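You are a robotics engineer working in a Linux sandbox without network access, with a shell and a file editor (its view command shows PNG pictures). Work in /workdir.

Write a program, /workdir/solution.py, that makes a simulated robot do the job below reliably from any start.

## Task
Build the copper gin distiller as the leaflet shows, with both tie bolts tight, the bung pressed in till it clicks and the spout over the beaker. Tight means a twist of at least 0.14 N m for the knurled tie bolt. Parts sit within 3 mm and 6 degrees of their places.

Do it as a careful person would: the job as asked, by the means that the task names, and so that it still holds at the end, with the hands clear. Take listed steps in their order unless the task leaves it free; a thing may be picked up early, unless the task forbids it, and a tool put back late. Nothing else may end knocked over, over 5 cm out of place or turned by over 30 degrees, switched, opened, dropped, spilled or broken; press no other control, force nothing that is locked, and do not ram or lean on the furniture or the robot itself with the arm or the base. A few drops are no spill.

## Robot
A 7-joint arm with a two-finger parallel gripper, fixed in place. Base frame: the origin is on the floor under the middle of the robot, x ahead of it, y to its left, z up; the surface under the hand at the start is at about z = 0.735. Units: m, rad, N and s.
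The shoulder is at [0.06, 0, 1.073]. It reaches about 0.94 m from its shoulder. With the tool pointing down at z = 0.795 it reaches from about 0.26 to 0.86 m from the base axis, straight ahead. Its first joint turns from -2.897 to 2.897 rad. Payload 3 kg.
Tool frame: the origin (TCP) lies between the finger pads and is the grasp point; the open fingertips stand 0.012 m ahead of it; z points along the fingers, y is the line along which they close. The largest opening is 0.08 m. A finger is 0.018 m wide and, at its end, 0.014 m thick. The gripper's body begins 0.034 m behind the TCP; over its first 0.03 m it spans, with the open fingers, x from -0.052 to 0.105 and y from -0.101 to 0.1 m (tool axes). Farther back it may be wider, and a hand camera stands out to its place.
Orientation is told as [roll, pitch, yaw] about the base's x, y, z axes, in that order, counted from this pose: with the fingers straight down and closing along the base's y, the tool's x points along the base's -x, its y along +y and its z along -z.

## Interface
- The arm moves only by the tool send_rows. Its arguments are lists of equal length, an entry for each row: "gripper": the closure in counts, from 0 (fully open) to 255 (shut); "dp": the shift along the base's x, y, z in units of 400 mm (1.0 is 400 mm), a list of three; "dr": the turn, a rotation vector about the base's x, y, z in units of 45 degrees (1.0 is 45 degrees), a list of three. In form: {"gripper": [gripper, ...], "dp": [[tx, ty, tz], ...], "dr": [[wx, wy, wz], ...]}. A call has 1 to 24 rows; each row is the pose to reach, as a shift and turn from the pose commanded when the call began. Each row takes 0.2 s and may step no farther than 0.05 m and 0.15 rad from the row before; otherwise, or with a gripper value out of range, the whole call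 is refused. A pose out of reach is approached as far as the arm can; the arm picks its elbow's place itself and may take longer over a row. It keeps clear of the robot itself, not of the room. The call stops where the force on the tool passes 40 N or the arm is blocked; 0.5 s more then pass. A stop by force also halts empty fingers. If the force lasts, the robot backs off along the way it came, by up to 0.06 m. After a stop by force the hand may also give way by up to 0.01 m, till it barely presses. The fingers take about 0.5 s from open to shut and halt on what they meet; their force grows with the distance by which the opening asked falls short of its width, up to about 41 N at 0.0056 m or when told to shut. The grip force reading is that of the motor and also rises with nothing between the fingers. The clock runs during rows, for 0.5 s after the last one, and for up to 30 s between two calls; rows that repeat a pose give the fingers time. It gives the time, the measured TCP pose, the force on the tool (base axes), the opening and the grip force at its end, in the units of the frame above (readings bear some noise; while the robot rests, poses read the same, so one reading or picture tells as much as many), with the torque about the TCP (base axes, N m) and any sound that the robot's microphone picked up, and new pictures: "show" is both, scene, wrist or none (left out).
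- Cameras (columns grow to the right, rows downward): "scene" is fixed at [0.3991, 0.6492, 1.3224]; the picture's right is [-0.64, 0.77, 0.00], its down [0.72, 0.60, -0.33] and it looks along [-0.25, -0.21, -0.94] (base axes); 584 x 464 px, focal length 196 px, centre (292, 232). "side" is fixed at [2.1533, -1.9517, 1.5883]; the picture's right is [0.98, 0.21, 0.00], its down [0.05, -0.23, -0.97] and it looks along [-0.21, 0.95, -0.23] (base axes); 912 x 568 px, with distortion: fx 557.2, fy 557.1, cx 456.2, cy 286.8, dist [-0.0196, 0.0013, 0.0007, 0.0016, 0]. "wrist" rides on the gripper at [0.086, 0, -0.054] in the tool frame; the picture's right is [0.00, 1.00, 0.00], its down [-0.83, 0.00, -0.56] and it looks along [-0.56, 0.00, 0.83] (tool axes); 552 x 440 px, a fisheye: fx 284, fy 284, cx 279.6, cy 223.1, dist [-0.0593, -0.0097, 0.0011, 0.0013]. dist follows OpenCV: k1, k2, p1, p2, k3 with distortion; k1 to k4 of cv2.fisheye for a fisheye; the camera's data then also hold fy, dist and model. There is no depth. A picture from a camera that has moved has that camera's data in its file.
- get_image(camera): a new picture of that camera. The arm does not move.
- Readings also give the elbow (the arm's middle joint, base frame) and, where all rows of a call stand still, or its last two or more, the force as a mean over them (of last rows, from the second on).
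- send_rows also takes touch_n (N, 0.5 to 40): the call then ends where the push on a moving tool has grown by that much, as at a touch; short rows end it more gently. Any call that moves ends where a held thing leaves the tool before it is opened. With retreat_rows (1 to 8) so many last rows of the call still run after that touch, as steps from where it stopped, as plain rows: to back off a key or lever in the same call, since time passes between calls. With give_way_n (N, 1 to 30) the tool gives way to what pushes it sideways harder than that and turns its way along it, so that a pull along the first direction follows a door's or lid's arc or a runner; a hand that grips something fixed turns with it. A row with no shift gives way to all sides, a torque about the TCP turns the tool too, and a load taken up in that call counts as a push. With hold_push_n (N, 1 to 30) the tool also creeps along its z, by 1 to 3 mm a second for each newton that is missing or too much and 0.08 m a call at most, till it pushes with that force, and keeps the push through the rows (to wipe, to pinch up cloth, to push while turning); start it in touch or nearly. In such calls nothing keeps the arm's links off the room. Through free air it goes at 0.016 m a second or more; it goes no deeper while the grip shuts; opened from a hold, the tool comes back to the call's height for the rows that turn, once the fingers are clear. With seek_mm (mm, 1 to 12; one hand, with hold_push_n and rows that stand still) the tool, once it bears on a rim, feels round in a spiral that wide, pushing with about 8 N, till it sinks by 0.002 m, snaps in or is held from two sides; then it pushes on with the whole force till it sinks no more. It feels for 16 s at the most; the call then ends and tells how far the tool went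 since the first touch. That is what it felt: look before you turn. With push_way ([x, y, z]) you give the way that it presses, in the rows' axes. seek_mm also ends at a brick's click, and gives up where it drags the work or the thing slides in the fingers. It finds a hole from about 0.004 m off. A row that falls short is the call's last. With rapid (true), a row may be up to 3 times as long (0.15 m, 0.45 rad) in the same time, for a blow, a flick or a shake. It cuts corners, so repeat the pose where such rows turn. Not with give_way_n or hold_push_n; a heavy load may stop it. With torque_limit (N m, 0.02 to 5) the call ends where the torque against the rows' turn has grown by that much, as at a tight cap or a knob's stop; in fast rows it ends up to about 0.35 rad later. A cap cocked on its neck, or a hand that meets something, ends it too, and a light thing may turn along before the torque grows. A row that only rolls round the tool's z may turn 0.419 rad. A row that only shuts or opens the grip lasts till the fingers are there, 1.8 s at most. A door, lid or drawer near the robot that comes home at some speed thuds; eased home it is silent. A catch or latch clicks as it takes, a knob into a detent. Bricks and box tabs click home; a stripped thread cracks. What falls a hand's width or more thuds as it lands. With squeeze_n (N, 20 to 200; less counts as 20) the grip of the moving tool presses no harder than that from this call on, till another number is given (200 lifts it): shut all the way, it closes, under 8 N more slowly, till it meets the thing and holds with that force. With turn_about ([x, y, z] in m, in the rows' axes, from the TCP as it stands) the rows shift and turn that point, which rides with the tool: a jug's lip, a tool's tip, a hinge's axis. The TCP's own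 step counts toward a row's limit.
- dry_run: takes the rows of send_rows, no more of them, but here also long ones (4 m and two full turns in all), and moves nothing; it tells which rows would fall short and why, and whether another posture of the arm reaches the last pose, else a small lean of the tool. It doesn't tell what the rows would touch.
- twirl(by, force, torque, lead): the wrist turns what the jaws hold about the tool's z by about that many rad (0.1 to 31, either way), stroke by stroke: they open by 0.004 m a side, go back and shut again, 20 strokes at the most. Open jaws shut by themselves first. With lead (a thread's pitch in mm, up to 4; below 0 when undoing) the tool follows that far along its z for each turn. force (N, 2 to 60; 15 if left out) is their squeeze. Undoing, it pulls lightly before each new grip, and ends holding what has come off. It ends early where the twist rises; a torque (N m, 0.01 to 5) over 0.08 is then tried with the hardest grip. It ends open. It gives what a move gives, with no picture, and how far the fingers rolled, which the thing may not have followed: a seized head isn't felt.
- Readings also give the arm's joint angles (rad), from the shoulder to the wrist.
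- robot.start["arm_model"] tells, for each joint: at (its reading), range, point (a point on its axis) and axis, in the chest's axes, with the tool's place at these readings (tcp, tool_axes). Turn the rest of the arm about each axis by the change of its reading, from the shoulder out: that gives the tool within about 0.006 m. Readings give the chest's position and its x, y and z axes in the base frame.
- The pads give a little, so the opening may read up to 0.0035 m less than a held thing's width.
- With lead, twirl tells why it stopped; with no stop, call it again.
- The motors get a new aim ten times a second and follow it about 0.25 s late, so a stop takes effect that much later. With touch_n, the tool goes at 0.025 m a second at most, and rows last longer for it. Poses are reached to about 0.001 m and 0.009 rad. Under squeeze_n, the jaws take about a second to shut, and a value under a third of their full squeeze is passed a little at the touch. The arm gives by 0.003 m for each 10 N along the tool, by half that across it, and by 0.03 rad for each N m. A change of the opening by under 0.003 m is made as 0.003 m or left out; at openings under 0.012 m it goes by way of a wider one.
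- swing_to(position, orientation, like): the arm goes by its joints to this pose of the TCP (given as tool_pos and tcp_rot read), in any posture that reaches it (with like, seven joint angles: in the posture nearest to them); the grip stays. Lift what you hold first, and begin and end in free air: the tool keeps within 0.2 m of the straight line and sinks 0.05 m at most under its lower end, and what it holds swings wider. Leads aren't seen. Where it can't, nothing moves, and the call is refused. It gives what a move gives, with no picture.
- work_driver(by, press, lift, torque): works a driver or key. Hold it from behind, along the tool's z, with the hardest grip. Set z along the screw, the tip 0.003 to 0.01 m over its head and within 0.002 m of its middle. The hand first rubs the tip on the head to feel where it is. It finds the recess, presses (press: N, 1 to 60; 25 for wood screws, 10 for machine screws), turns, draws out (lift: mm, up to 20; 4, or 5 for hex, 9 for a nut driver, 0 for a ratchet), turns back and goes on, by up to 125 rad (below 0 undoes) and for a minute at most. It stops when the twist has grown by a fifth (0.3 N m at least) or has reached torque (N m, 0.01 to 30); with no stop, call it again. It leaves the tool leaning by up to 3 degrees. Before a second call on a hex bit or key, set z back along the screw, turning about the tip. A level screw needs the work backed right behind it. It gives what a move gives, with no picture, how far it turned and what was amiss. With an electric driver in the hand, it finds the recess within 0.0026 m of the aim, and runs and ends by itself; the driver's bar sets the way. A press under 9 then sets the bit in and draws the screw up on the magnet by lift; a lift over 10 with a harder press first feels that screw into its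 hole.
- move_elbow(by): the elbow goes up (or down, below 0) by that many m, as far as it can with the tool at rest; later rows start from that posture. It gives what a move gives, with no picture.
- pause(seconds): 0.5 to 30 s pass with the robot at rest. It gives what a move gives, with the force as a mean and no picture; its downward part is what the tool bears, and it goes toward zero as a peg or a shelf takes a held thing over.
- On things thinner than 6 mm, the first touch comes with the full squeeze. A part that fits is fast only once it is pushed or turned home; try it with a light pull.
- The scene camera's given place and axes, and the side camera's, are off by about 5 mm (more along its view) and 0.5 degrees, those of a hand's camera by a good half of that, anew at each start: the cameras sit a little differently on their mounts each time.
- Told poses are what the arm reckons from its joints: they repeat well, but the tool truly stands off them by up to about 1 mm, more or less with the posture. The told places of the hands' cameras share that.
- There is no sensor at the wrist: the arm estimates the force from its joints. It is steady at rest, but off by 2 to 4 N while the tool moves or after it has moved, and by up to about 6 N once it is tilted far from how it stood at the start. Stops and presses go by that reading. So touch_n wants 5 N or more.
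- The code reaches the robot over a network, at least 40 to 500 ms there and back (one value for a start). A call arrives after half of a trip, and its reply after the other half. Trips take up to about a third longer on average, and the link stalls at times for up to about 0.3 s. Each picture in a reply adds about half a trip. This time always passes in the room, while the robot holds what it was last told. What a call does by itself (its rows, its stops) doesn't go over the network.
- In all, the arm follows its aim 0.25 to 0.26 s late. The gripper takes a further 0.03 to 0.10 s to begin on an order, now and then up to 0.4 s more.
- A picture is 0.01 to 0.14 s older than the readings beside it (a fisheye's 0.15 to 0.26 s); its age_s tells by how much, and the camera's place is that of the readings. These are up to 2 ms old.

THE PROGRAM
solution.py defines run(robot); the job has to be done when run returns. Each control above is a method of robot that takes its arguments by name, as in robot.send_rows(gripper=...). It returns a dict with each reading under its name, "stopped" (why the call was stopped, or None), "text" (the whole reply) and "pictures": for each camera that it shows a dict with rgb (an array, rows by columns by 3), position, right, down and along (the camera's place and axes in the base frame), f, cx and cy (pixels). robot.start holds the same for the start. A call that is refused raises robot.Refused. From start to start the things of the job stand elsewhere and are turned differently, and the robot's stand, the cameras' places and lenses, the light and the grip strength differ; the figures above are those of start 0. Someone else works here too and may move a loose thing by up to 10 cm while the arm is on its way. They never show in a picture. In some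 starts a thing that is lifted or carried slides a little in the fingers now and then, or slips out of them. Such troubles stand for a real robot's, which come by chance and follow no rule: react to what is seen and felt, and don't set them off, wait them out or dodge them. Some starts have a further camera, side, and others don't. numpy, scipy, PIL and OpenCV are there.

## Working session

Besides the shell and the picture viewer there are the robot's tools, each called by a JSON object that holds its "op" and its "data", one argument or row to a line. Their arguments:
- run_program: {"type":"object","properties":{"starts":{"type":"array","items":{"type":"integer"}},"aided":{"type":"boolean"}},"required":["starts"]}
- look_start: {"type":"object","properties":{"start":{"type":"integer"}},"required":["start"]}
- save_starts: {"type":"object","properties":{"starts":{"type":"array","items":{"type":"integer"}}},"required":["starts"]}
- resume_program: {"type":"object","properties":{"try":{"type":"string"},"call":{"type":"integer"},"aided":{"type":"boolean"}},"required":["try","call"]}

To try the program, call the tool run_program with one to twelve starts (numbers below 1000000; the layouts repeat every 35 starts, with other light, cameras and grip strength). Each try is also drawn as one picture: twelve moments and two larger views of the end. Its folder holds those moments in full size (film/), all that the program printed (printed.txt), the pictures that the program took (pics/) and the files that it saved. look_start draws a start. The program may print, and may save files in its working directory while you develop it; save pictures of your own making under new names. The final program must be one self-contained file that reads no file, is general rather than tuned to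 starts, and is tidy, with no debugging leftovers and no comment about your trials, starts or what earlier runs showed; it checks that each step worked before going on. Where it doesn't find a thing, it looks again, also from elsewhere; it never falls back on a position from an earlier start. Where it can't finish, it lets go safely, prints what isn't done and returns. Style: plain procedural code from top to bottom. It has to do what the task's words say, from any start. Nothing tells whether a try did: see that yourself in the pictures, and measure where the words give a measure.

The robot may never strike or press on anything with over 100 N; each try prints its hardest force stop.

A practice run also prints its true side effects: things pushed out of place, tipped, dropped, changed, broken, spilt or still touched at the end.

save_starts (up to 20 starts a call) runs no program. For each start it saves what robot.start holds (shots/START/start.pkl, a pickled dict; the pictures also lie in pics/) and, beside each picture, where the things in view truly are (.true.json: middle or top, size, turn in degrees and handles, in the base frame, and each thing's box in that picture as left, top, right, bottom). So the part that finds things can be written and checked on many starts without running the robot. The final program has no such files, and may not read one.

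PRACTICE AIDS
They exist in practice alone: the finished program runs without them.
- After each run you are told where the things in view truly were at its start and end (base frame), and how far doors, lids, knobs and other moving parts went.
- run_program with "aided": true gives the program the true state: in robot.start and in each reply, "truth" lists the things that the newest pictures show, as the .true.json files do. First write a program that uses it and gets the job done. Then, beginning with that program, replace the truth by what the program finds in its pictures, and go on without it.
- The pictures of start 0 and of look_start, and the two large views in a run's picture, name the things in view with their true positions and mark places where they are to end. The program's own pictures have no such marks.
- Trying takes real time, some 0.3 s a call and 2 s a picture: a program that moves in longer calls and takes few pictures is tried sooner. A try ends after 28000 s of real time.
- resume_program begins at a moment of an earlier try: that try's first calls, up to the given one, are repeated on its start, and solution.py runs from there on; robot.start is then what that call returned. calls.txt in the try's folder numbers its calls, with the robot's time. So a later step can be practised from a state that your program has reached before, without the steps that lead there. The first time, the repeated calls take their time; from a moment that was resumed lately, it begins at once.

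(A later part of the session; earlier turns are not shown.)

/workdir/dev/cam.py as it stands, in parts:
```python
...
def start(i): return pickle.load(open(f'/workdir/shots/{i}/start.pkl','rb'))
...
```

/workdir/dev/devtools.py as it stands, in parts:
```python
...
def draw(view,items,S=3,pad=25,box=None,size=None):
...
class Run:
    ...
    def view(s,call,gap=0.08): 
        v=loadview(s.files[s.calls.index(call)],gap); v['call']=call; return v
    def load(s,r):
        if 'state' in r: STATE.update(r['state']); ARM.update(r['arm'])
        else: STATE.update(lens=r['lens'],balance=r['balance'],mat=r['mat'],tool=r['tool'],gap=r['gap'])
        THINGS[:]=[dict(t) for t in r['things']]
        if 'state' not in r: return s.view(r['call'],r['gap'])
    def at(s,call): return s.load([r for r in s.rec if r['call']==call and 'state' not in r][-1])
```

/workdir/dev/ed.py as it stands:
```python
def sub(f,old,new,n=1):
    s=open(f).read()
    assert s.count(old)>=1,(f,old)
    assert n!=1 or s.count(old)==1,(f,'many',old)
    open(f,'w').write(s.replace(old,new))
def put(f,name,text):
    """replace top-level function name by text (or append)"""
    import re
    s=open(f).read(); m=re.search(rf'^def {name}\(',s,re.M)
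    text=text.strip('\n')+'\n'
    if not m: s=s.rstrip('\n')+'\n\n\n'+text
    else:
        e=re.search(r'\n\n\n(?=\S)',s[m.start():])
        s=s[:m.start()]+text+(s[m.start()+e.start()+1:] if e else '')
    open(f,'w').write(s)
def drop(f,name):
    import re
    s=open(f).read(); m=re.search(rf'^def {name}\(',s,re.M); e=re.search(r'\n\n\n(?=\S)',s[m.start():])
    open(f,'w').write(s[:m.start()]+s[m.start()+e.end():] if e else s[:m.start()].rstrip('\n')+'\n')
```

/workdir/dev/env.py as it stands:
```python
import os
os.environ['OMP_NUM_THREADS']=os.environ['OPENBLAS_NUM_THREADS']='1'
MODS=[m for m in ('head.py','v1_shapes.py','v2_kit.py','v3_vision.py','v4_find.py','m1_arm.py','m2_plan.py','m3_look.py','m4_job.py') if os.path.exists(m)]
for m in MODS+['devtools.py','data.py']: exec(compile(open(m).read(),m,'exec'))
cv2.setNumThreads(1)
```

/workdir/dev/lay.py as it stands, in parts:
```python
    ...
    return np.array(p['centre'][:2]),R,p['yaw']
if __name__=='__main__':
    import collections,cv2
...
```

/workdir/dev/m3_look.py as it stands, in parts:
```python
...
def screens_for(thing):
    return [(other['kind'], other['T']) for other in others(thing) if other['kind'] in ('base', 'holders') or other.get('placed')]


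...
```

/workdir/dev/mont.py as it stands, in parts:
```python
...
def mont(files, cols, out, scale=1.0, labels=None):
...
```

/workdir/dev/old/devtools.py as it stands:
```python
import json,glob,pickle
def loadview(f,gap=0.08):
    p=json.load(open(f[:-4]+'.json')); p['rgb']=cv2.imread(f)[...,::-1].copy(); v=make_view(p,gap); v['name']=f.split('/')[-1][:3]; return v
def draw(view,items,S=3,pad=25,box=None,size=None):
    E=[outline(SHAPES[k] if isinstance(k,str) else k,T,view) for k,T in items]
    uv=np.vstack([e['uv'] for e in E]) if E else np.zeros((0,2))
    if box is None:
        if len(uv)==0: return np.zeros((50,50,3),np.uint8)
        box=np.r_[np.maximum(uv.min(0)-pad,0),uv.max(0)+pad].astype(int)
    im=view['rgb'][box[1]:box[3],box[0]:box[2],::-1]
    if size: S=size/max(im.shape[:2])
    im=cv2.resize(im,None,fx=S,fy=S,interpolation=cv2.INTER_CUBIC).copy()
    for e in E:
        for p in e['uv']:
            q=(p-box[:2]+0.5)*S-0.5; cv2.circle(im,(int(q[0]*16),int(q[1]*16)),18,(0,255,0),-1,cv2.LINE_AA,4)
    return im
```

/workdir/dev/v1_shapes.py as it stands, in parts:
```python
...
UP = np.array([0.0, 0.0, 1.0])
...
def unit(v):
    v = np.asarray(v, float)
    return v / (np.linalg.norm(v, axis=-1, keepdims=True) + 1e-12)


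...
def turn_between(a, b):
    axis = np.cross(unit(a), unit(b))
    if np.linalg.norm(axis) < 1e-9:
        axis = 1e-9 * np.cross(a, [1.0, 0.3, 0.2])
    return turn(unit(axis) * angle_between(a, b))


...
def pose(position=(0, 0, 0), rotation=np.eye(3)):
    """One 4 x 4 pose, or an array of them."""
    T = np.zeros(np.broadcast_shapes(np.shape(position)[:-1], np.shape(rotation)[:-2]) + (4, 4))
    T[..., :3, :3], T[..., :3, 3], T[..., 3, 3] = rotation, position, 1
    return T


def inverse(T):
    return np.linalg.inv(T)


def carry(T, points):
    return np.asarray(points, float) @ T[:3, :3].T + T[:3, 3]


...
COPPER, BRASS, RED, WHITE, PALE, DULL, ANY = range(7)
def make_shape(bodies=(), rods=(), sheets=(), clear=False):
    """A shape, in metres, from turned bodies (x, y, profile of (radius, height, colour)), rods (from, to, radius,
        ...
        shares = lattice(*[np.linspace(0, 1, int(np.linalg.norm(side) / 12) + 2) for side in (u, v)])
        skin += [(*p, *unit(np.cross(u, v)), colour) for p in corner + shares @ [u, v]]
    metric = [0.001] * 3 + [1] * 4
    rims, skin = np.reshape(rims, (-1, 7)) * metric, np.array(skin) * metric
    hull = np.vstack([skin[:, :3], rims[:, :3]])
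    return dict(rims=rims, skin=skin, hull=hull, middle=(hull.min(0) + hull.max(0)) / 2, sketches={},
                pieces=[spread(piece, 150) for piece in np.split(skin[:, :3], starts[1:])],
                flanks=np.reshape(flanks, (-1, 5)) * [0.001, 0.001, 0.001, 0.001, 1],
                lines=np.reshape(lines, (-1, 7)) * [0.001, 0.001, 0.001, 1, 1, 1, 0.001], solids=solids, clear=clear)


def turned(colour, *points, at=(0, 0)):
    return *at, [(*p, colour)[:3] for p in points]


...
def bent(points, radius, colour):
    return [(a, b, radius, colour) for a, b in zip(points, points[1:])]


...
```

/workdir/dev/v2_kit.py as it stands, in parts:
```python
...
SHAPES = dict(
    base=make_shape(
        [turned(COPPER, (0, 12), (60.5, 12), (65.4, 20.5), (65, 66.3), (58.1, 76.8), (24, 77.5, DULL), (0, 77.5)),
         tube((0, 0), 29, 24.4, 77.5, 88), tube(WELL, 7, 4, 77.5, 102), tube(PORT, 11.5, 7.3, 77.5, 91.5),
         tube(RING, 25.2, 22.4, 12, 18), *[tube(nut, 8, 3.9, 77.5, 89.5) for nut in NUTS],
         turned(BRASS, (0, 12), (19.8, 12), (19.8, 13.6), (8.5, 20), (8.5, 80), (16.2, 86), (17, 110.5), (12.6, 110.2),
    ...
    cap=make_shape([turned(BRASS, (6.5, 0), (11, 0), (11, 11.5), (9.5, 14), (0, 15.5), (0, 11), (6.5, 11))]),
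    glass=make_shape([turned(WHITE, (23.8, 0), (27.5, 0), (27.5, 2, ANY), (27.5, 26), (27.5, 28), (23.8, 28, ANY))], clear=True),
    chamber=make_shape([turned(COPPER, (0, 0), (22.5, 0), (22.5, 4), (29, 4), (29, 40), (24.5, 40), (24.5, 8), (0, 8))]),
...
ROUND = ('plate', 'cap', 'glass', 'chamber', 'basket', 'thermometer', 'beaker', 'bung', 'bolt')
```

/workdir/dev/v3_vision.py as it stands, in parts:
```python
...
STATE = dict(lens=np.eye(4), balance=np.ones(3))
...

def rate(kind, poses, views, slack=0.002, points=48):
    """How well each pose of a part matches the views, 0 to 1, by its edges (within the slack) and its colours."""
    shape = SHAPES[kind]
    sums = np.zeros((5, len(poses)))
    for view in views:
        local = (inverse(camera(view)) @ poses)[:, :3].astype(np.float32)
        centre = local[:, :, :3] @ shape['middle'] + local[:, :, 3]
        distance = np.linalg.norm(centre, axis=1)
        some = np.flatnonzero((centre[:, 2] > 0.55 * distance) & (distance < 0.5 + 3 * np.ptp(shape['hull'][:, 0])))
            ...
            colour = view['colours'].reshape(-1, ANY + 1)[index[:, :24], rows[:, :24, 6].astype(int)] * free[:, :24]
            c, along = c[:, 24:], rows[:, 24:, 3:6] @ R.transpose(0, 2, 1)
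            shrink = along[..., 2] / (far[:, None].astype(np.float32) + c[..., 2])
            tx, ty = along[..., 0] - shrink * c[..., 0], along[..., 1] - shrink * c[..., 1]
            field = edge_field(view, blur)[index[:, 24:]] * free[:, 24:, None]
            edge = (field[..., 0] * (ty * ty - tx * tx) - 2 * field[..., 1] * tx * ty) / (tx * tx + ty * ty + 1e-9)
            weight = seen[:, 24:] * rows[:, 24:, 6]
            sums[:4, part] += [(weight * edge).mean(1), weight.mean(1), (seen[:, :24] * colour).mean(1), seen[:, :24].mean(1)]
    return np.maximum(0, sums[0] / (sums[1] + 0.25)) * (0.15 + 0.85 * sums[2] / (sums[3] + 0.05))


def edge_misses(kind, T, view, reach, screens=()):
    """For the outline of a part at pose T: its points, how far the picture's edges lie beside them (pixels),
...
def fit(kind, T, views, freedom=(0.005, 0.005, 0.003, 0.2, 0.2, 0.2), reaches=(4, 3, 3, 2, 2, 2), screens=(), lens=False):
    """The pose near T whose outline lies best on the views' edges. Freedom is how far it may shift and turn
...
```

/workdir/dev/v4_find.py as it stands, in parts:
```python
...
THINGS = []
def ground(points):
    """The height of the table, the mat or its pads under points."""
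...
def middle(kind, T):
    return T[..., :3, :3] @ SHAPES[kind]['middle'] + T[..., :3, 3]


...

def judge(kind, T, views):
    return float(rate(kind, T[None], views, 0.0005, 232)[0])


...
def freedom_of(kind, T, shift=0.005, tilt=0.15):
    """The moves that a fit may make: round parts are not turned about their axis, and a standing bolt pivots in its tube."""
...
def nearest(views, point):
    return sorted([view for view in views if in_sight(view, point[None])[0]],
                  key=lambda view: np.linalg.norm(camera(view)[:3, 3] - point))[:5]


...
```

```bash
cd /workdir/runs; cat > ../dev/lg.sh <<'E'
#!/bin/bash
# compact log: lg.sh run from to
grep -v "drift\|\] grip\|DONE\|squeeze_n\|'touch_n': 8} F.*[0-9]  $" /workdir/runs/$1/log.txt | awk -v a=${2:-0} -v b=${3:-99999} '{n=substr($1,2)+0; if(n>=a&&n<=b)print}' | sed -e 's/ [0-9]*s\]//; s/^\[//; s/send_rows //; s/REPORT //; s/, /,/g; s/: the force on the tool changed by as much as was asked//; s/ M \[[^]]*\]//; s/   */ /g' | cut -c1-${4:-150}
E
chmod +x ../dev/lg.sh; ../dev/lg.sh 011_start3 90; grep drift 011_start3/log.txt | cut -d' ' -f4- | head -8
```

```text
91 hold thermometer 0.45 d [0.1,-0.0,0.1] rot [0.0,-0.1,0.0]
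91 still d [-0.5,0.2,0.3]
93 hold thermometer 0.42 d [0.1,0.2,-0.1] rot [-0.0,0.3,-0.0]
93 still d [-0.1,0.2,0.2]
95 {'touch_n': 6} F [1.4,0.5,1.0] gap 0.0287 stopped in row 19
95 thermometer short 0.0003
98 still d [0.1,0.1,-0.1] thermometer [-39.7,-26.5,78.0] tilt 0.0
98 thermometer placed 0.3434 [-39.7,-26.5,78.0] tilt 0.0
101 move_elbow {} F [1.9,1.7,-0.1] gap 0.0339 {'out of reach,approached as far as the arm can': 'row 1'} 
103 confirm bung True 0.67 d [-0.5,0.1,-0.0] [-102.7,-225.5,-0.4] tilt 0.0
106 confirm bung True 0.79 d [-0.7,-0.2,0.1] [-102.5,-226.2,-0.2] tilt 0.0
112 hold bung 0.56 d [-0.1,-0.1,-0.1] rot [0.0,-0.1,0.0]
112 still d [0.0,-0.2,-0.3]
114 hold bung 0.55 d [0.0,0.1,-0.1] rot [-0.0,-0.1,-0.0]
114 still d [0.1,0.1,-0.1]
116 {'touch_n': 6} F [0.7,0.1,0.7] gap 0.0227 stopped in row 7
116 bung short 0.0081
118 {'touch_n': 28} F [-2.5,-2.2,24.9] gap 0.0227 
118 bung 0.0027
121 still d [0.2,-0.1,-0.1] bung [-40.5,29.2,79.5] tilt 0.0
121 bung placed 0.3303 [-40.5,29.2,79.5] tilt 0.0
126 confirm plate True 0.66 d [0.1,0.3,-0.3] [-144.9,-54.5,7.3] tilt 0.5
129 confirm plate True 0.67 d [0.0,0.2,0.2] [-145.0,-54.6,7.5] tilt 0.6
136 hold plate 0.61 d [0.2,-0.1,-0.1] rot [-0.0,0.3,-0.0]
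136 still d [-0.1,0.0,0.0]
138 hold plate 0.39 d [-0.1,0.4,-0.1] rot [-0.1,-0.0,0.0]
138 still d [0.2,0.1,0.0]
140 {'touch_n': 6} F [-0.2,-0.2,5.6] gap 0.0109 
140 plate short 0.0012
143 still d [0.1,-0.0,0.1] plate [0.2,0.5,84.1] tilt 0.0
143 plate placed 0.5195 [0.2,0.5,84.1] tilt 0.0
148 confirm cap True 0.76 d [0.2,0.3,-0.0] [-216.9,-51.9,0.4] tilt 0.0
151 confirm cap True 0.72 d [-0.0,0.0,0.3] [-216.9,-51.9,0.7] tilt 0.0
157 hold cap 0.38 d [0.2,0.1,0.3] rot [-0.0,0.2,-0.0]
157 still d [0.1,0.1,0.1] plate [0.2,0.4,84.1] tilt 0.0
159 hold cap 0.3 d [0.1,0.0,0.1] rot [-0.0,0.1,-0.0]
159 still d [-0.1,0.0,0.0] plate [0.2,0.3,84.2] tilt 0.0
161 {'touch_n': 6} F [1.9,0.5,3.1] gap 0.021 
161 cap short 0.0004
164 still d [0.2,-0.1,0.1] cap [-0.1,0.3,97.4] tilt 0.0
164 cap placed 0.4052 [-0.1,0.3,97.4] tilt 0.0
168 confirm glass True 0.56 d [0.3,0.1,0.1] [-284.8,-52.9,0.8] tilt 0.0
171 confirm glass True 0.23 d [0.1,0.2,-0.3] [-285.0,-52.8,0.5] tilt 0.0
177 hold glass 0.3 d [0.2,0.1,0.2] rot [-0.2,-0.2,0.0]
177 still d [-0.2,-0.0,-0.1] plate [0.2,0.2,84.2] tilt 0.0
179 hold glass 0.27 d [0.2,0.0,0.1] rot [-0.1,0.0,0.0]
179 still d [-0.1,0.1,-0.1] plate [0.2,0.3,84.2] tilt 0.0
181 {'touch_n': 6} F [0.0,0.4,2.5] gap 0.0546 stopped in row 6
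181 glass short 0.0012
184 still d [-0.0,0.0,-0.0] glass [0.2,0.9,93.2] tilt 0.0
184 glass placed 0.2835 [0.2,0.9,93.2] tilt 0.0
190 move_elbow {} F [-0.6,2.2,1.8] gap 0.0213 {'out of reach,approached as far as the arm can': 'row 1'} 
192 confirm plate True 0.7 d [-0.2,-0.3,0.3] [-144.3,35.1,7.0] tilt 0.2
195 confirm plate True 0.58 d [0.1,0.1,0.2] [-144.3,35.1,7.2] tilt 0.3
201 hold plate 0.66 d [0.2,0.1,0.3] rot [-0.0,-0.1,0.0]
201 still d [0.1,-0.3,0.1] glass [0.3,1.0,93.2] tilt 0.0
203 hold plate 0.67 d [-0.1,0.4,-0.0] rot [-0.1,0.1,0.0]
203 still d [-0.0,-0.1,0.3] glass [0.3,0.9,93.2] tilt 0.0
205 {'touch_n': 6} F [2.3,2.0,2.9] gap 0.0109 
205 plate short -0.0
208 still d [-0.1,-0.0,0.0] plate [-0.5,0.8,117.2] tilt 0.0
208 plate placed 0.6118 [-0.5,0.8,117.2] tilt 0.0
213 confirm cap True 0.69 d [0.0,0.3,0.0] [-225.2,-144.7,-0.2] tilt 0.0
216 confirm cap True 0.74 d [0.1,-0.0,-0.0] [-225.2,-144.6,-0.3] tilt 0.0
222 move_elbow {} F [0.2,1.4,-1.3] gap 0.0213 {'out of reach,approached as far as the arm can': 'row 1'} 
224 hold cap 0.48 d [-0.1,0.2,-0.2] rot [-0.0,-0.2,-0.0]
224 still d [0.0,0.2,0.2] plate [-0.8,1.1,117.2] tilt 0.0
226 hold cap 0.4 d [-0.1,0.1,-0.2] rot [0.0,-0.2,0.0]
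226 still d [0.1,0.2,0.3] plate [-0.8,1.2,117.2] tilt 0.0
228 {'touch_n': 6} F [0.5,0.3,2.4] gap 0.0213 
228 cap short -0.0008
231 still d [-0.1,-0.1,0.0] cap [-1.5,0.9,130.4] tilt 0.0
231 cap placed 0.4265 [-1.5,0.9,130.4] tilt 0.0
235 confirm glass True 0.52 d [0.3,0.1,0.2] [-304.8,-144.4,0.0] tilt 0.0
238 confirm glass True 0.22 d [-0.1,0.1,-0.2] [-304.9,-144.5,-0.1] tilt 0.0
243 move_elbow {} F [1.0,2.2,-0.7] gap 0.0549 {'out of reach,approached as far as the arm can': 'row 1'} 
245 hold glass 0.27 d [0.3,0.1,0.1] rot [-0.1,-0.2,-0.0]
245 still d [0.1,0.0,-0.2] plate [-0.6,1.3,117.2] tilt 0.0
247 hold glass 0.3 d [0.3,0.0,0.0] rot [0.0,0.0,-0.0]
247 still d [0.2,0.0,-0.4] plate [-0.5,1.3,117.2] tilt 0.0
249 {'touch_n': 6} F [-0.3,1.9,5.9] gap 0.0549 
249 glass short 0.0007
252 still d [0.1,0.0,0.1] glass [-0.4,0.9,126.3] tilt 0.0
252 glass placed 0.3503 [-0.4,0.9,126.3] tilt 0.0
258 confirm plate True 0.67 d [-0.6,-0.0,-0.9] [-285.6,-251.5,-3.0] tilt 18.1
261 confirm plate True 0.66 d [0.2,-0.0,0.6] [-285.5,-251.2,-2.3] tilt 18.6
267 hold plate 0.71 d [-0.1,0.4,-0.1] rot [-0.2,0.1,0.0]
267 still d [-0.4,-0.4,0.0] glass [-0.3,0.9,126.3] tilt 0.0
269 hold plate 0.64 d [-0.1,0.3,-0.1] rot [-0.1,0.0,0.0]
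269 still d [-0.4,-0.2,-0.1] glass [-0.2,1.1,126.3] tilt 0.0
271 {'touch_n': 6} F [0.5,0.9,2.3] gap 0.0109 stopped in row 6
271 plate short 0.0003
274 still d [0.4,-0.1,0.3] plate [0.1,1.5,150.2] tilt 0.0
274 plate placed 0.6174 [0.1,1.5,150.2] tilt 0.0
278 confirm cap True 0.69 d [-0.1,0.1,0.1] [-326.3,18.1,-0.2] tilt 0.0
281 confirm cap True 0.72 d [-0.1,-0.0,-0.1] [-326.3,18.0,-0.3] tilt 0.0
287 hold cap 0.49 d [0.1,0.0,0.2] rot [-0.0,0.1,-0.0]
287 still d [0.2,0.5,-0.6] plate [-0.3,1.3,150.2] tilt 0.0
289 hold cap 0.48 d [-0.0,0.0,0.1] rot [-0.0,-0.1,0.0]
289 still d [0.2,0.1,-0.1] plate [-0.3,1.3,150.3] tilt 0.0
291 {'touch_n': 6} F [-0.1,0.2,4.5] gap 0.0206 
291 cap short 0.0007
294 still d [-0.5,-0.3,-0.1] cap [-1.2,2.0,163.6] tilt 0.0
294 cap placed 0.4828 [-1.2,2.0,163.6] tilt 0.0
298 confirm glass True 0.2 d [-0.5,-1.6,2.1] [-393.9,-16.6,1.5] tilt 14.6
301 confirm glass True 0.24 d [-0.1,-0.3,-0.2] [-393.8,-16.7,1.2] tilt 14.0
306 hold glass 0.1 d [0.3,0.2,0.2] rot [-0.1,-0.2,0.0]
306 still d [0.3,0.5,0.0] plate [-0.4,1.5,150.3] tilt 0.0
308 hold glass 0.13 d [-0.0,-0.0,-0.2] rot [-0.0,-0.0,0.0]
308 still d [0.3,-0.1,0.1] plate [-0.6,2.0,150.3] tilt 0.0
310 {'touch_n': 6} F [-1.8,1.3,1.0] gap 0.0528 stopped in row 5
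310 glass short 0.0036
312 {'touch_n': 6} F [0.1,1.3,2.5] gap 0.0528 stopped in row 5
312 glass short 0.0036
314 {'touch_n': 6} F [-0.9,1.3,2.5] gap 0.0528 stopped in row 6
314 glass short 0.0034
316 {'touch_n': 6} F [-1.8,0.2,2.1] gap 0.0528 stopped in row 5
316 glass short 0.0037
318 {'touch_n': 6} F [-2.2,1.9,0.0] gap 0.0528 stopped in row 5
318 glass short 0.0035
320 {'touch_n': 6} F [-0.7,1.0,2.2] gap 0.0528 stopped in row 5
320 glass short 0.0037
322 {'touch_n': 6} F [-0.2,-0.2,1.1] gap 0.0528 stopped in row 5
322 glass short 0.0036
324 {'touch_n': 6} F [-1.2,1.8,1.1] gap 0.0528 stopped in row 5
324 glass short 0.0036
326 {'touch_n': 6} F [-0.1,1.4,1.5] gap 0.0528 stopped in row 6
326 glass short 0.0034
326 File "solution.py",line 1179,in run try: _run(_Robot(robot)) File "solution.py",line 1126,in run top = do_step(robot,'glass',[plate],(0,0,9),4.3) 
326 END cpu 97.026054249
drift [-0.36, 0.0, 0.36, -0.01, 0.0, 0.01, -0.0]
drift after [-0.36, 0.0, 0.36, -0.01, 0.0, 0.01, -0.0]
drift [-0.47, 0.01, 0.46, 0.0, -0.07, -0.0, 0.06]
drift after [-0.47, 0.01, 0.46, 0.0, -0.07, -0.0, 0.06]
drift [-0.61, 0.16, 0.71, -0.03, -0.66, 0.13, 0.38]
drift after [-0.22, 0.02, 0.25, -0.0, -0.22, 0.02, 0.14]
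drift [0.36, 0.01, -0.37, 0.0, 0.11, -0.0, -0.07]
drift after [0.36, 0.01, -0.37, 0.0, 0.11, -0.0, -0.07]
```

```bash
cd /workdir/dev; ./lg.sh 011_start0 | grep -i 'bung\|28}\|False\|short\|click' | tail -28 | tr '\n' ';' | cut -c1-1800; echo; ./lg.sh 011_start5 | grep -i 'bung\|28}\|False\|click\|confirm glass\|stock' | tail -n +2| cut -c1-120; cat > tmp.py <<'E'
exec(open('env.py').read())
R=Run('011_start3'); ims=[]
for c in (168,171,179,184,298,301,308):
    v=R.at(c); ts=[t for t in THINGS if t['kind']=='glass']; t=min(ts,key=lambda t:np.linalg.norm(t['T'][:3,3]-STATE['tool'][:3,3])); ims.append(draw(v,[('glass',t['T'])],size=400,pad=14))
v=R.at(121); t=[t for t in THINGS if t['kind']=='bung'][0]; ims.append(draw(v,[('bung',t['T'])],size=400,pad=25))
R=Run('011_start5')
for r in [r for r in R.rec if r['tag']=='confirm glass'][:4]:
    v=R.load(r); ts=[t for t in THINGS if t['kind']=='glass']; t=min(ts,key=lambda t:np.linalg.norm(t['T'][:3,3]-STATE['tool'][:3,3])); ims.append(draw(v,[('glass',t['T'])],size=400,pad=14))
mont(ims,4,'m1.png')
E
python tmp.py
```

```text
80 beaker short 0.0003;104 thermometer short 0.0015;112 confirm bung True 0.64 d [-0.6,-0.6,-0.1] [192.0,-238.0,0.4] tilt 0.0;115 confirm bung True 0.81 d [-2.2,-0.6,2.9] [190.7,-239.9,3.2] tilt 0.9;123 hold bung 0.67 d [-0.2,0.0,-0.2] rot [-0.0,-0.1,-0.0];125 hold bung 0.66 d [0.2,-0.1,-0.0] rot [0.0,0.1,0.0];127 bung short 0.0091;129 {'touch_n': 28} F [0.3,-0.7,1.9] gap 0.0227 stopped in row 17;129 bung 0.0061;132 still d [0.2,-0.1,-0.3] bung [-40.0,28.1,79.5] tilt 0.0;132 bung placed 0.2551 [-40.0,28.1,79.5] tilt 0.0;152 plate short 0.0007;173 cap short 0.0005;193 glass short 0.0017;215 plate short 0.0003;236 cap short -0.0003;257 glass short 0.0003;278 plate short 0.0026;280 plate short 0.0024;282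 plate short 0.0023;284 plate short 0.0025;286 plate short 0.0021;288 plate short 0.0022;290 plate short 0.0024;292 plate short 0.0024;294 plate short 0.0022;

105 confirm bung True 0.76 d [-1.0,-0.6,-0.5] [29.5,-233.8,-0.6] tilt 0.0
108 confirm bung True 0.78 d [0.3,0.3,0.7] [29.6,-233.4,0.1] tilt 0.0
115 hold bung 0.57 d [0.1,0.2,-0.0] rot [-0.1,-0.0,-0.0]
117 hold bung 0.59 d [-0.0,0.0,-0.1] rot [0.0,-0.0,0.0]
119 bung short 0.0089
121 {'touch_n': 28} F [-6.0,-8.2,21.9] gap 0.0227 {'heard': 'snap'} 
121 bung 0.0013
124 still d [0.0,-0.0,-0.1] bung [-40.2,27.6,79.5] tilt 0.0
124 bung placed 0.5364 [-40.2,27.6,79.5] tilt 0.0
172 confirm glass True 0.45 d [0.3,0.4,-0.3] [-304.8,-54.7,0.9] tilt 0.0
175 confirm glass False 0.15 d [0.0,0.0,0.0] [-304.8,-54.7,0.9] tilt 0.0
182 stock 0s glass 0.56 [-305.1,-54.9,0.9] tilt 0.0; MISSING []
187 confirm glass True 0.47 d [0.2,0.0,0.0] [-305.0,-54.8,0.9] tilt 0.0
190 confirm glass False 0.15 d [0.0,0.0,0.0] [-305.0,-54.8,0.9] tilt 0.0
197 stock 0s glass 0.57 [-305.0,-54.3,0.9] tilt 0.0; MISSING []
202 confirm glass True 0.47 d [-0.2,-0.1,-0.1] [-305.1,-54.5,0.8] tilt 0.0
205 confirm glass False 0.13 d [0.0,0.0,0.0] [-305.1,-54.5,0.8] tilt 0.0
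212 stock 0s glass 0.62 [-305.0,-54.6,1.0] tilt 0.0; MISSING []
217 confirm glass True 0.47 d [-0.2,0.0,0.0] [-305.2,-54.7,1.0] tilt 0.0
220 confirm glass False 0.14 d [0.0,0.0,0.0] [-305.2,-54.7,1.0] tilt 0.0
227 stock 0s glass 0.61 [-304.9,-54.6,1.0] tilt 0.0; MISSING []
```

View /workdir/dev/m1.png

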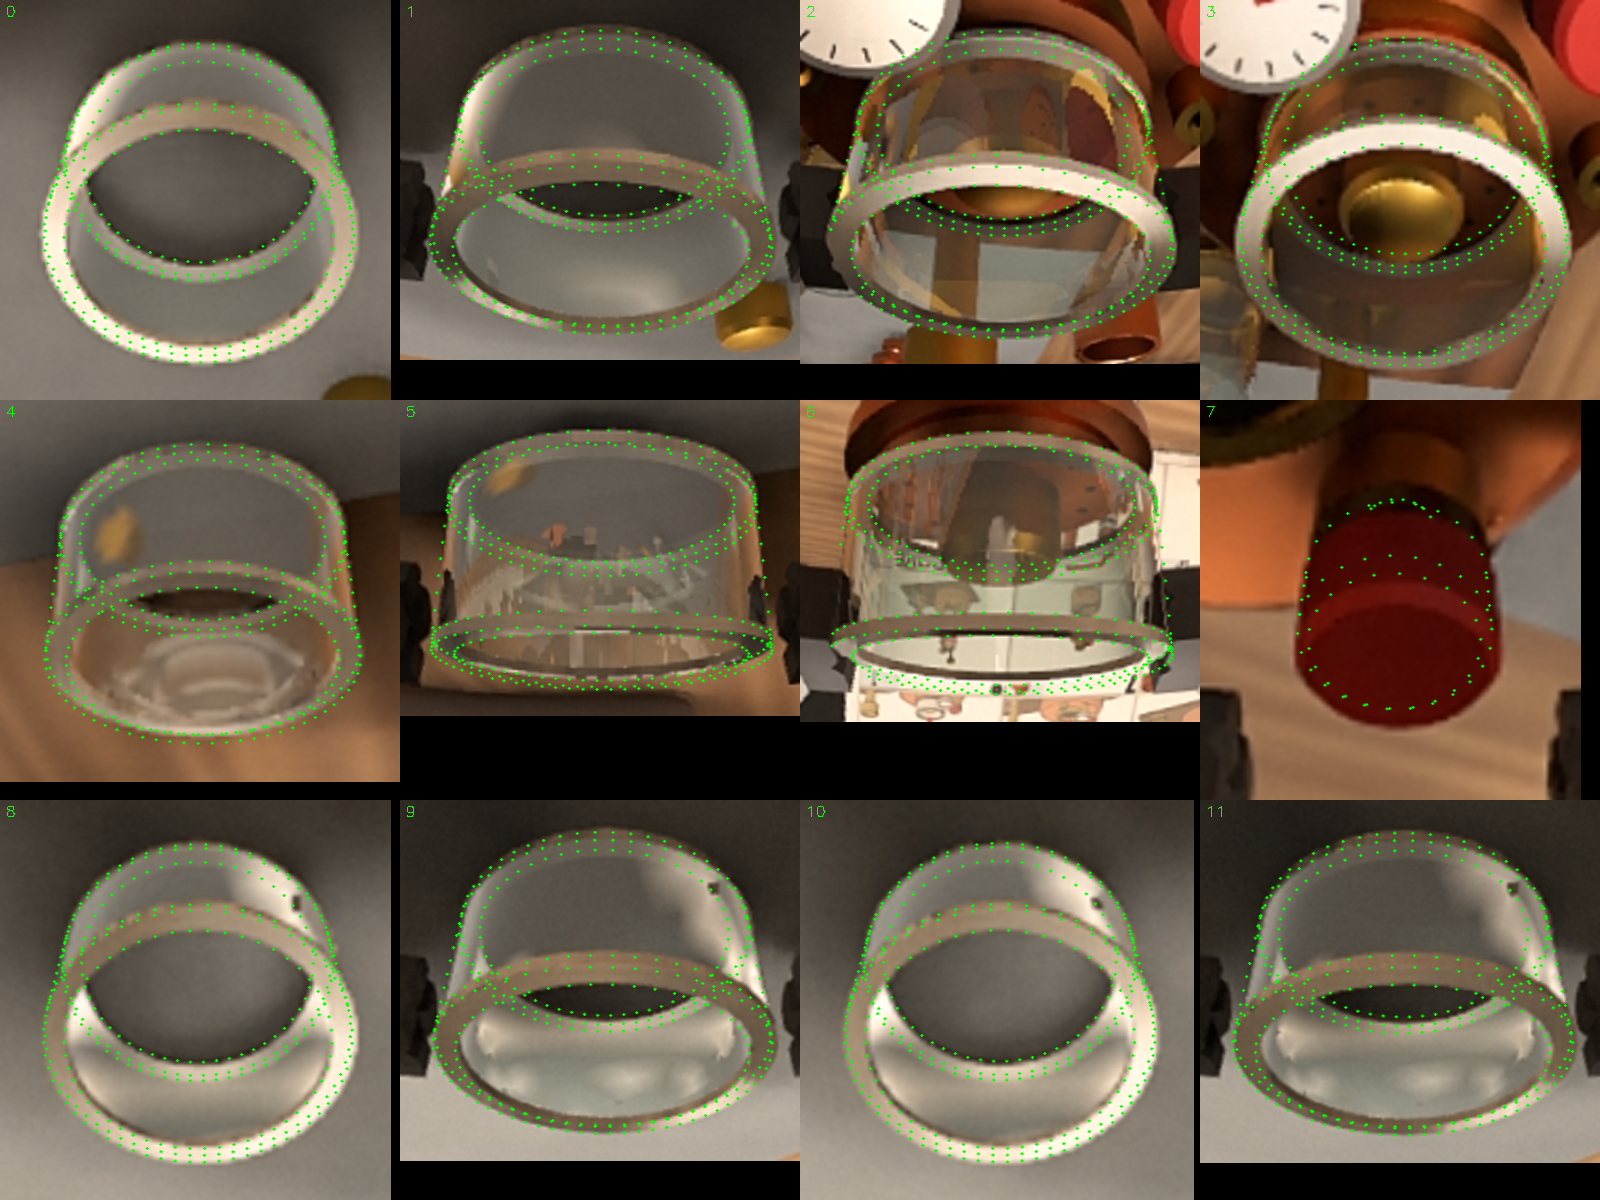

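```bash
cd /workdir/dev; python - <<'E'
from ed import *
sub('v2_kit.py',"""turned(WHITE, (23.8, 0), (27.5, 0), (27.5, 2, ANY), (27.5, 26), (27.5, 28), (23.8, 28, ANY))], clear=True),""",
"""turned(WHITE, (23.8, 0), (27.5, 0), (27.5, 1.6), (26.4, 1.6, ANY), (26.4, 26.4), (27.5, 26.4), (27.5, 28),
                             (23.8, 28, ANY))]),""")
sub('v1_shapes.py',"solids=solids, clear=clear)","solids=solids, clear=clear, bodies=bodies)")
sub('v3_vision.py',"slack=0.002, points=48):","slack=0.002, points=48, tint=0.85):")
sub('v3_vision.py',"(0.15 + 0.85 * sums[2] / (sums[3] + 0.05))","(1 - tint + tint * sums[2] / (sums[3] + 0.05))")
sub('v4_find.py',"def judge(kind, T, views):","def judge(kind, T, views, tint=0.85):")
sub('v4_find.py',"0.0005, 232)","0.0005, 232, tint)")
E
cat > refine.py <<'E'
exec(open('env.py').read())
import sys
def instances(kind,runs):
    out=[]
    for name in runs:
        R=Run(name); R.load(R.rec[0]); SV=None
        recs=[r for r in R.rec if r['tag']=='confirm '+kind]
        for a,b in zip(recs,recs[1:]):
            if b['call']-a['call']>4: continue
            if SV is None: R.load(R.rec[0]); SV=[R.view(c) for c in R.calls[3:18]]
            va=R.load(a); vb=R.load(b)
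            t=min([t for t in THINGS if t['kind']==kind],key=lambda t:np.linalg.norm(middle(kind,t['T'])-STATE['tool'][:3,3]))
            first=min([u for u in R.rec[0]['things'] if u['kind']==kind],key=lambda u:np.linalg.norm(middle(kind,u['T'])-middle(kind,t['T'])))
            V=[va,vb]+(nearest(SV,middle(kind,t['T']))[:2] if np.linalg.norm(middle(kind,first['T'])-middle(kind,t['T']))<0.005 else [])
            out.append(dict(T=t['T'],views=V,lens=STATE['lens'],flat=t['T'][2,2]>0.9995 and kind!='bolt',screens=screens_for(t),mat=STATE['mat']))
    return out
def refine(kind,I,rounds=6,sigma=0.5):
    bodies=[(x,y,[list(p) for p in prof]) for x,y,prof in SHAPES[kind]['bodies']]; start=np.array([p[:2] for _,_,pr in bodies for p in pr],float)
    n=len(start); tot=np.zeros(2*n); rods=RODS.get(kind,())
    for it in range(rounds):
        cur=start+tot.reshape(-1,2); k=0; B=[]; seg=[]
        for x,y,pr in bodies:
            B.append((x,y,[(*cur[k+i],p[2]) for i,p in enumerate(pr)])); seg+=[(x,y,k+i,k+(i+1)%len(pr)) for i in range(len(pr))]; k+=len(pr)
        SHAPES[kind]=make_shape(B,rods,clear=SHAPES[kind]['clear'])
        H=np.eye(2*n)/sigma**2; g=-tot/sigma**2; ss=sw=0
        for ins in I:
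            STATE.update(lens=ins['lens'],mat=ins['mat']); T=ins['T']
            if ins['flat']:
                T=pose([*T[:2,3],ground(T[None,:3,3])[0]],turn_between(T[:3,2],UP)@T[:3,:3]); M=np.diag([.003,.003,.0002,0,0,0.05*(kind not in ROUND)])
            else: M=freedom_of(kind,T)
            T=ins['T']=fit(kind,T,ins['views'],M,(3,2,2),ins['screens'])
            A=[];b=[];W=[]
            for v in ins['views']:
                P,miss,rates,w=edge_misses(kind,T,v,3 if it<2 else 2,ins['screens'])
                if not len(P): continue
                Lp=carry(inverse(T),P)*1000; best=np.full(len(P),0.3); J=np.zeros((len(P),2*n))
                for x,y,i,j in seg:
                    rad=Lp[:,:2]-[x,y]; r=np.linalg.norm(rad,axis=1); rz=np.c_[r,Lp[:,2]]; d=cur[j]-cur[i]
                    s=np.clip((rz-cur[i])@d/(d@d),0,1); dist=np.linalg.norm(rz-cur[i]-s[:,None]*d,axis=1); m=dist<best; best[m]=dist[m]
                    dr=(rates*(np.c_[unit(rad),0*r]@T[:3,:3].T)).sum(1)/1000; dz=rates@T[:3,2]/1000
                    J[m]=0
                    for idx,wt in ((i,1-s),(j,s)): J[m,2*idx]=(dr*wt)[m]; J[m,2*idx+1]=(dz*wt)[m]
                A.append(np.c_[J,np.c_[rates,np.cross(P-middle(kind,T),rates)]@M]); b.append(miss); W.append(w)
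            A=np.vstack(A);b=np.concatenate(b);W=np.concatenate(W)*0.4; N=(A.T*W)@A; r=(A.T*W)@b; N[2*n:,2*n:]+=np.eye(6)
            K=N[:2*n,2*n:]@np.linalg.inv(N[2*n:,2*n:]); H+=N[:2*n,:2*n]-K@N[2*n:,:2*n]; g+=r[:2*n]-K@r[2*n:]; ss+=(W*b*b).sum(); sw+=W.sum()
        tot+=np.linalg.solve(H,g); tot[0::2][start[:,0]==0]=0
    sd=np.sqrt(np.diag(np.linalg.inv(H))).reshape(-1,2); cur=start+tot.reshape(-1,2)
    print(kind,len(I),'rms',round(np.sqrt(ss/sw),2),' '.join(f"({c[0]:.2f}{'?'*int(s[0]>.3)},{c[1]:.2f}{'?'*int(s[1]>.3)})" for c,s in zip(cur,sd)))
RODS=dict(condenser=bent([(0, -19, 41.5), (0, -47, 35.8), (0, -53, 27), (0, -53.5, 4)], 3.3, COPPER)+ [((0, 19, z), (0, 34, z), 2.8, BRASS) for z in (67, 125.5)])
if __name__=='__main__':
    runs=sys.argv[2].split(','); ims=[]
    for kind in sys.argv[3:]:
        I=instances(kind,runs); refine(kind,I)
        for ins in I[:1]+I[-1:]:
            STATE['lens']=ins['lens']; ims+=[draw(v,[(kind,ins['T'])],size=380,pad=10) for v in ins['views'][:2]]
    mont(ims,4,sys.argv[1])
E
R=011_start0,011_start3,011_start5,010_start0; python refine.py m1.png $R glass plate cap > a.txt & python refine.py m2.png $R bung thermometer beaker > b.txt; wait; cat a.txt b.txt
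```

```text
glass 9 rms 0.34 (24.25,0.02) (27.53,-0.14) (27.75,1.88) (27.55,1.88) (26.70,26.40?) (28.15,26.48) (28.03,28.20) (23.67,28.18)
plate 7 rms 0.31 (0.00?,-0.00?) (22.54?,-0.05?) (22.50?,4.00?) (28.77,3.84) (29.00,9.13) (23.40,9.11) (21.29,13.00) (6.08,13.40) (4.59,23.61) (0.00?,23.60?)
cap 6 rms 0.31 (6.50?,0.00?) (10.95,0.17) (10.95,11.48?) (9.53,14.05) (0.00?,15.50?) (0.00?,11.00?) (6.50?,11.00?)
bung 4 rms 0.33 (0.00?,0.00?) (5.20,-0.02?) (6.46?,2.98?) (6.40?,12.00?) (11.89,11.71?) (11.91,23.70) (10.43,25.67) (0.00?,25.50?)
thermometer 4 rms 0.4 (0.00?,0.00?) (2.40,0.05?) (2.52?,25.00?) (15.02,26.24) (15.06,36.04) (13.50,36.87) (0.00?,36.50?)
beaker 4 rms 0.34 (0.00?,0.00?) (20.89,0.76) (20.99,55.17) (18.94,55.17) (19.02,3.10?) (0.00?,3.00?)
```

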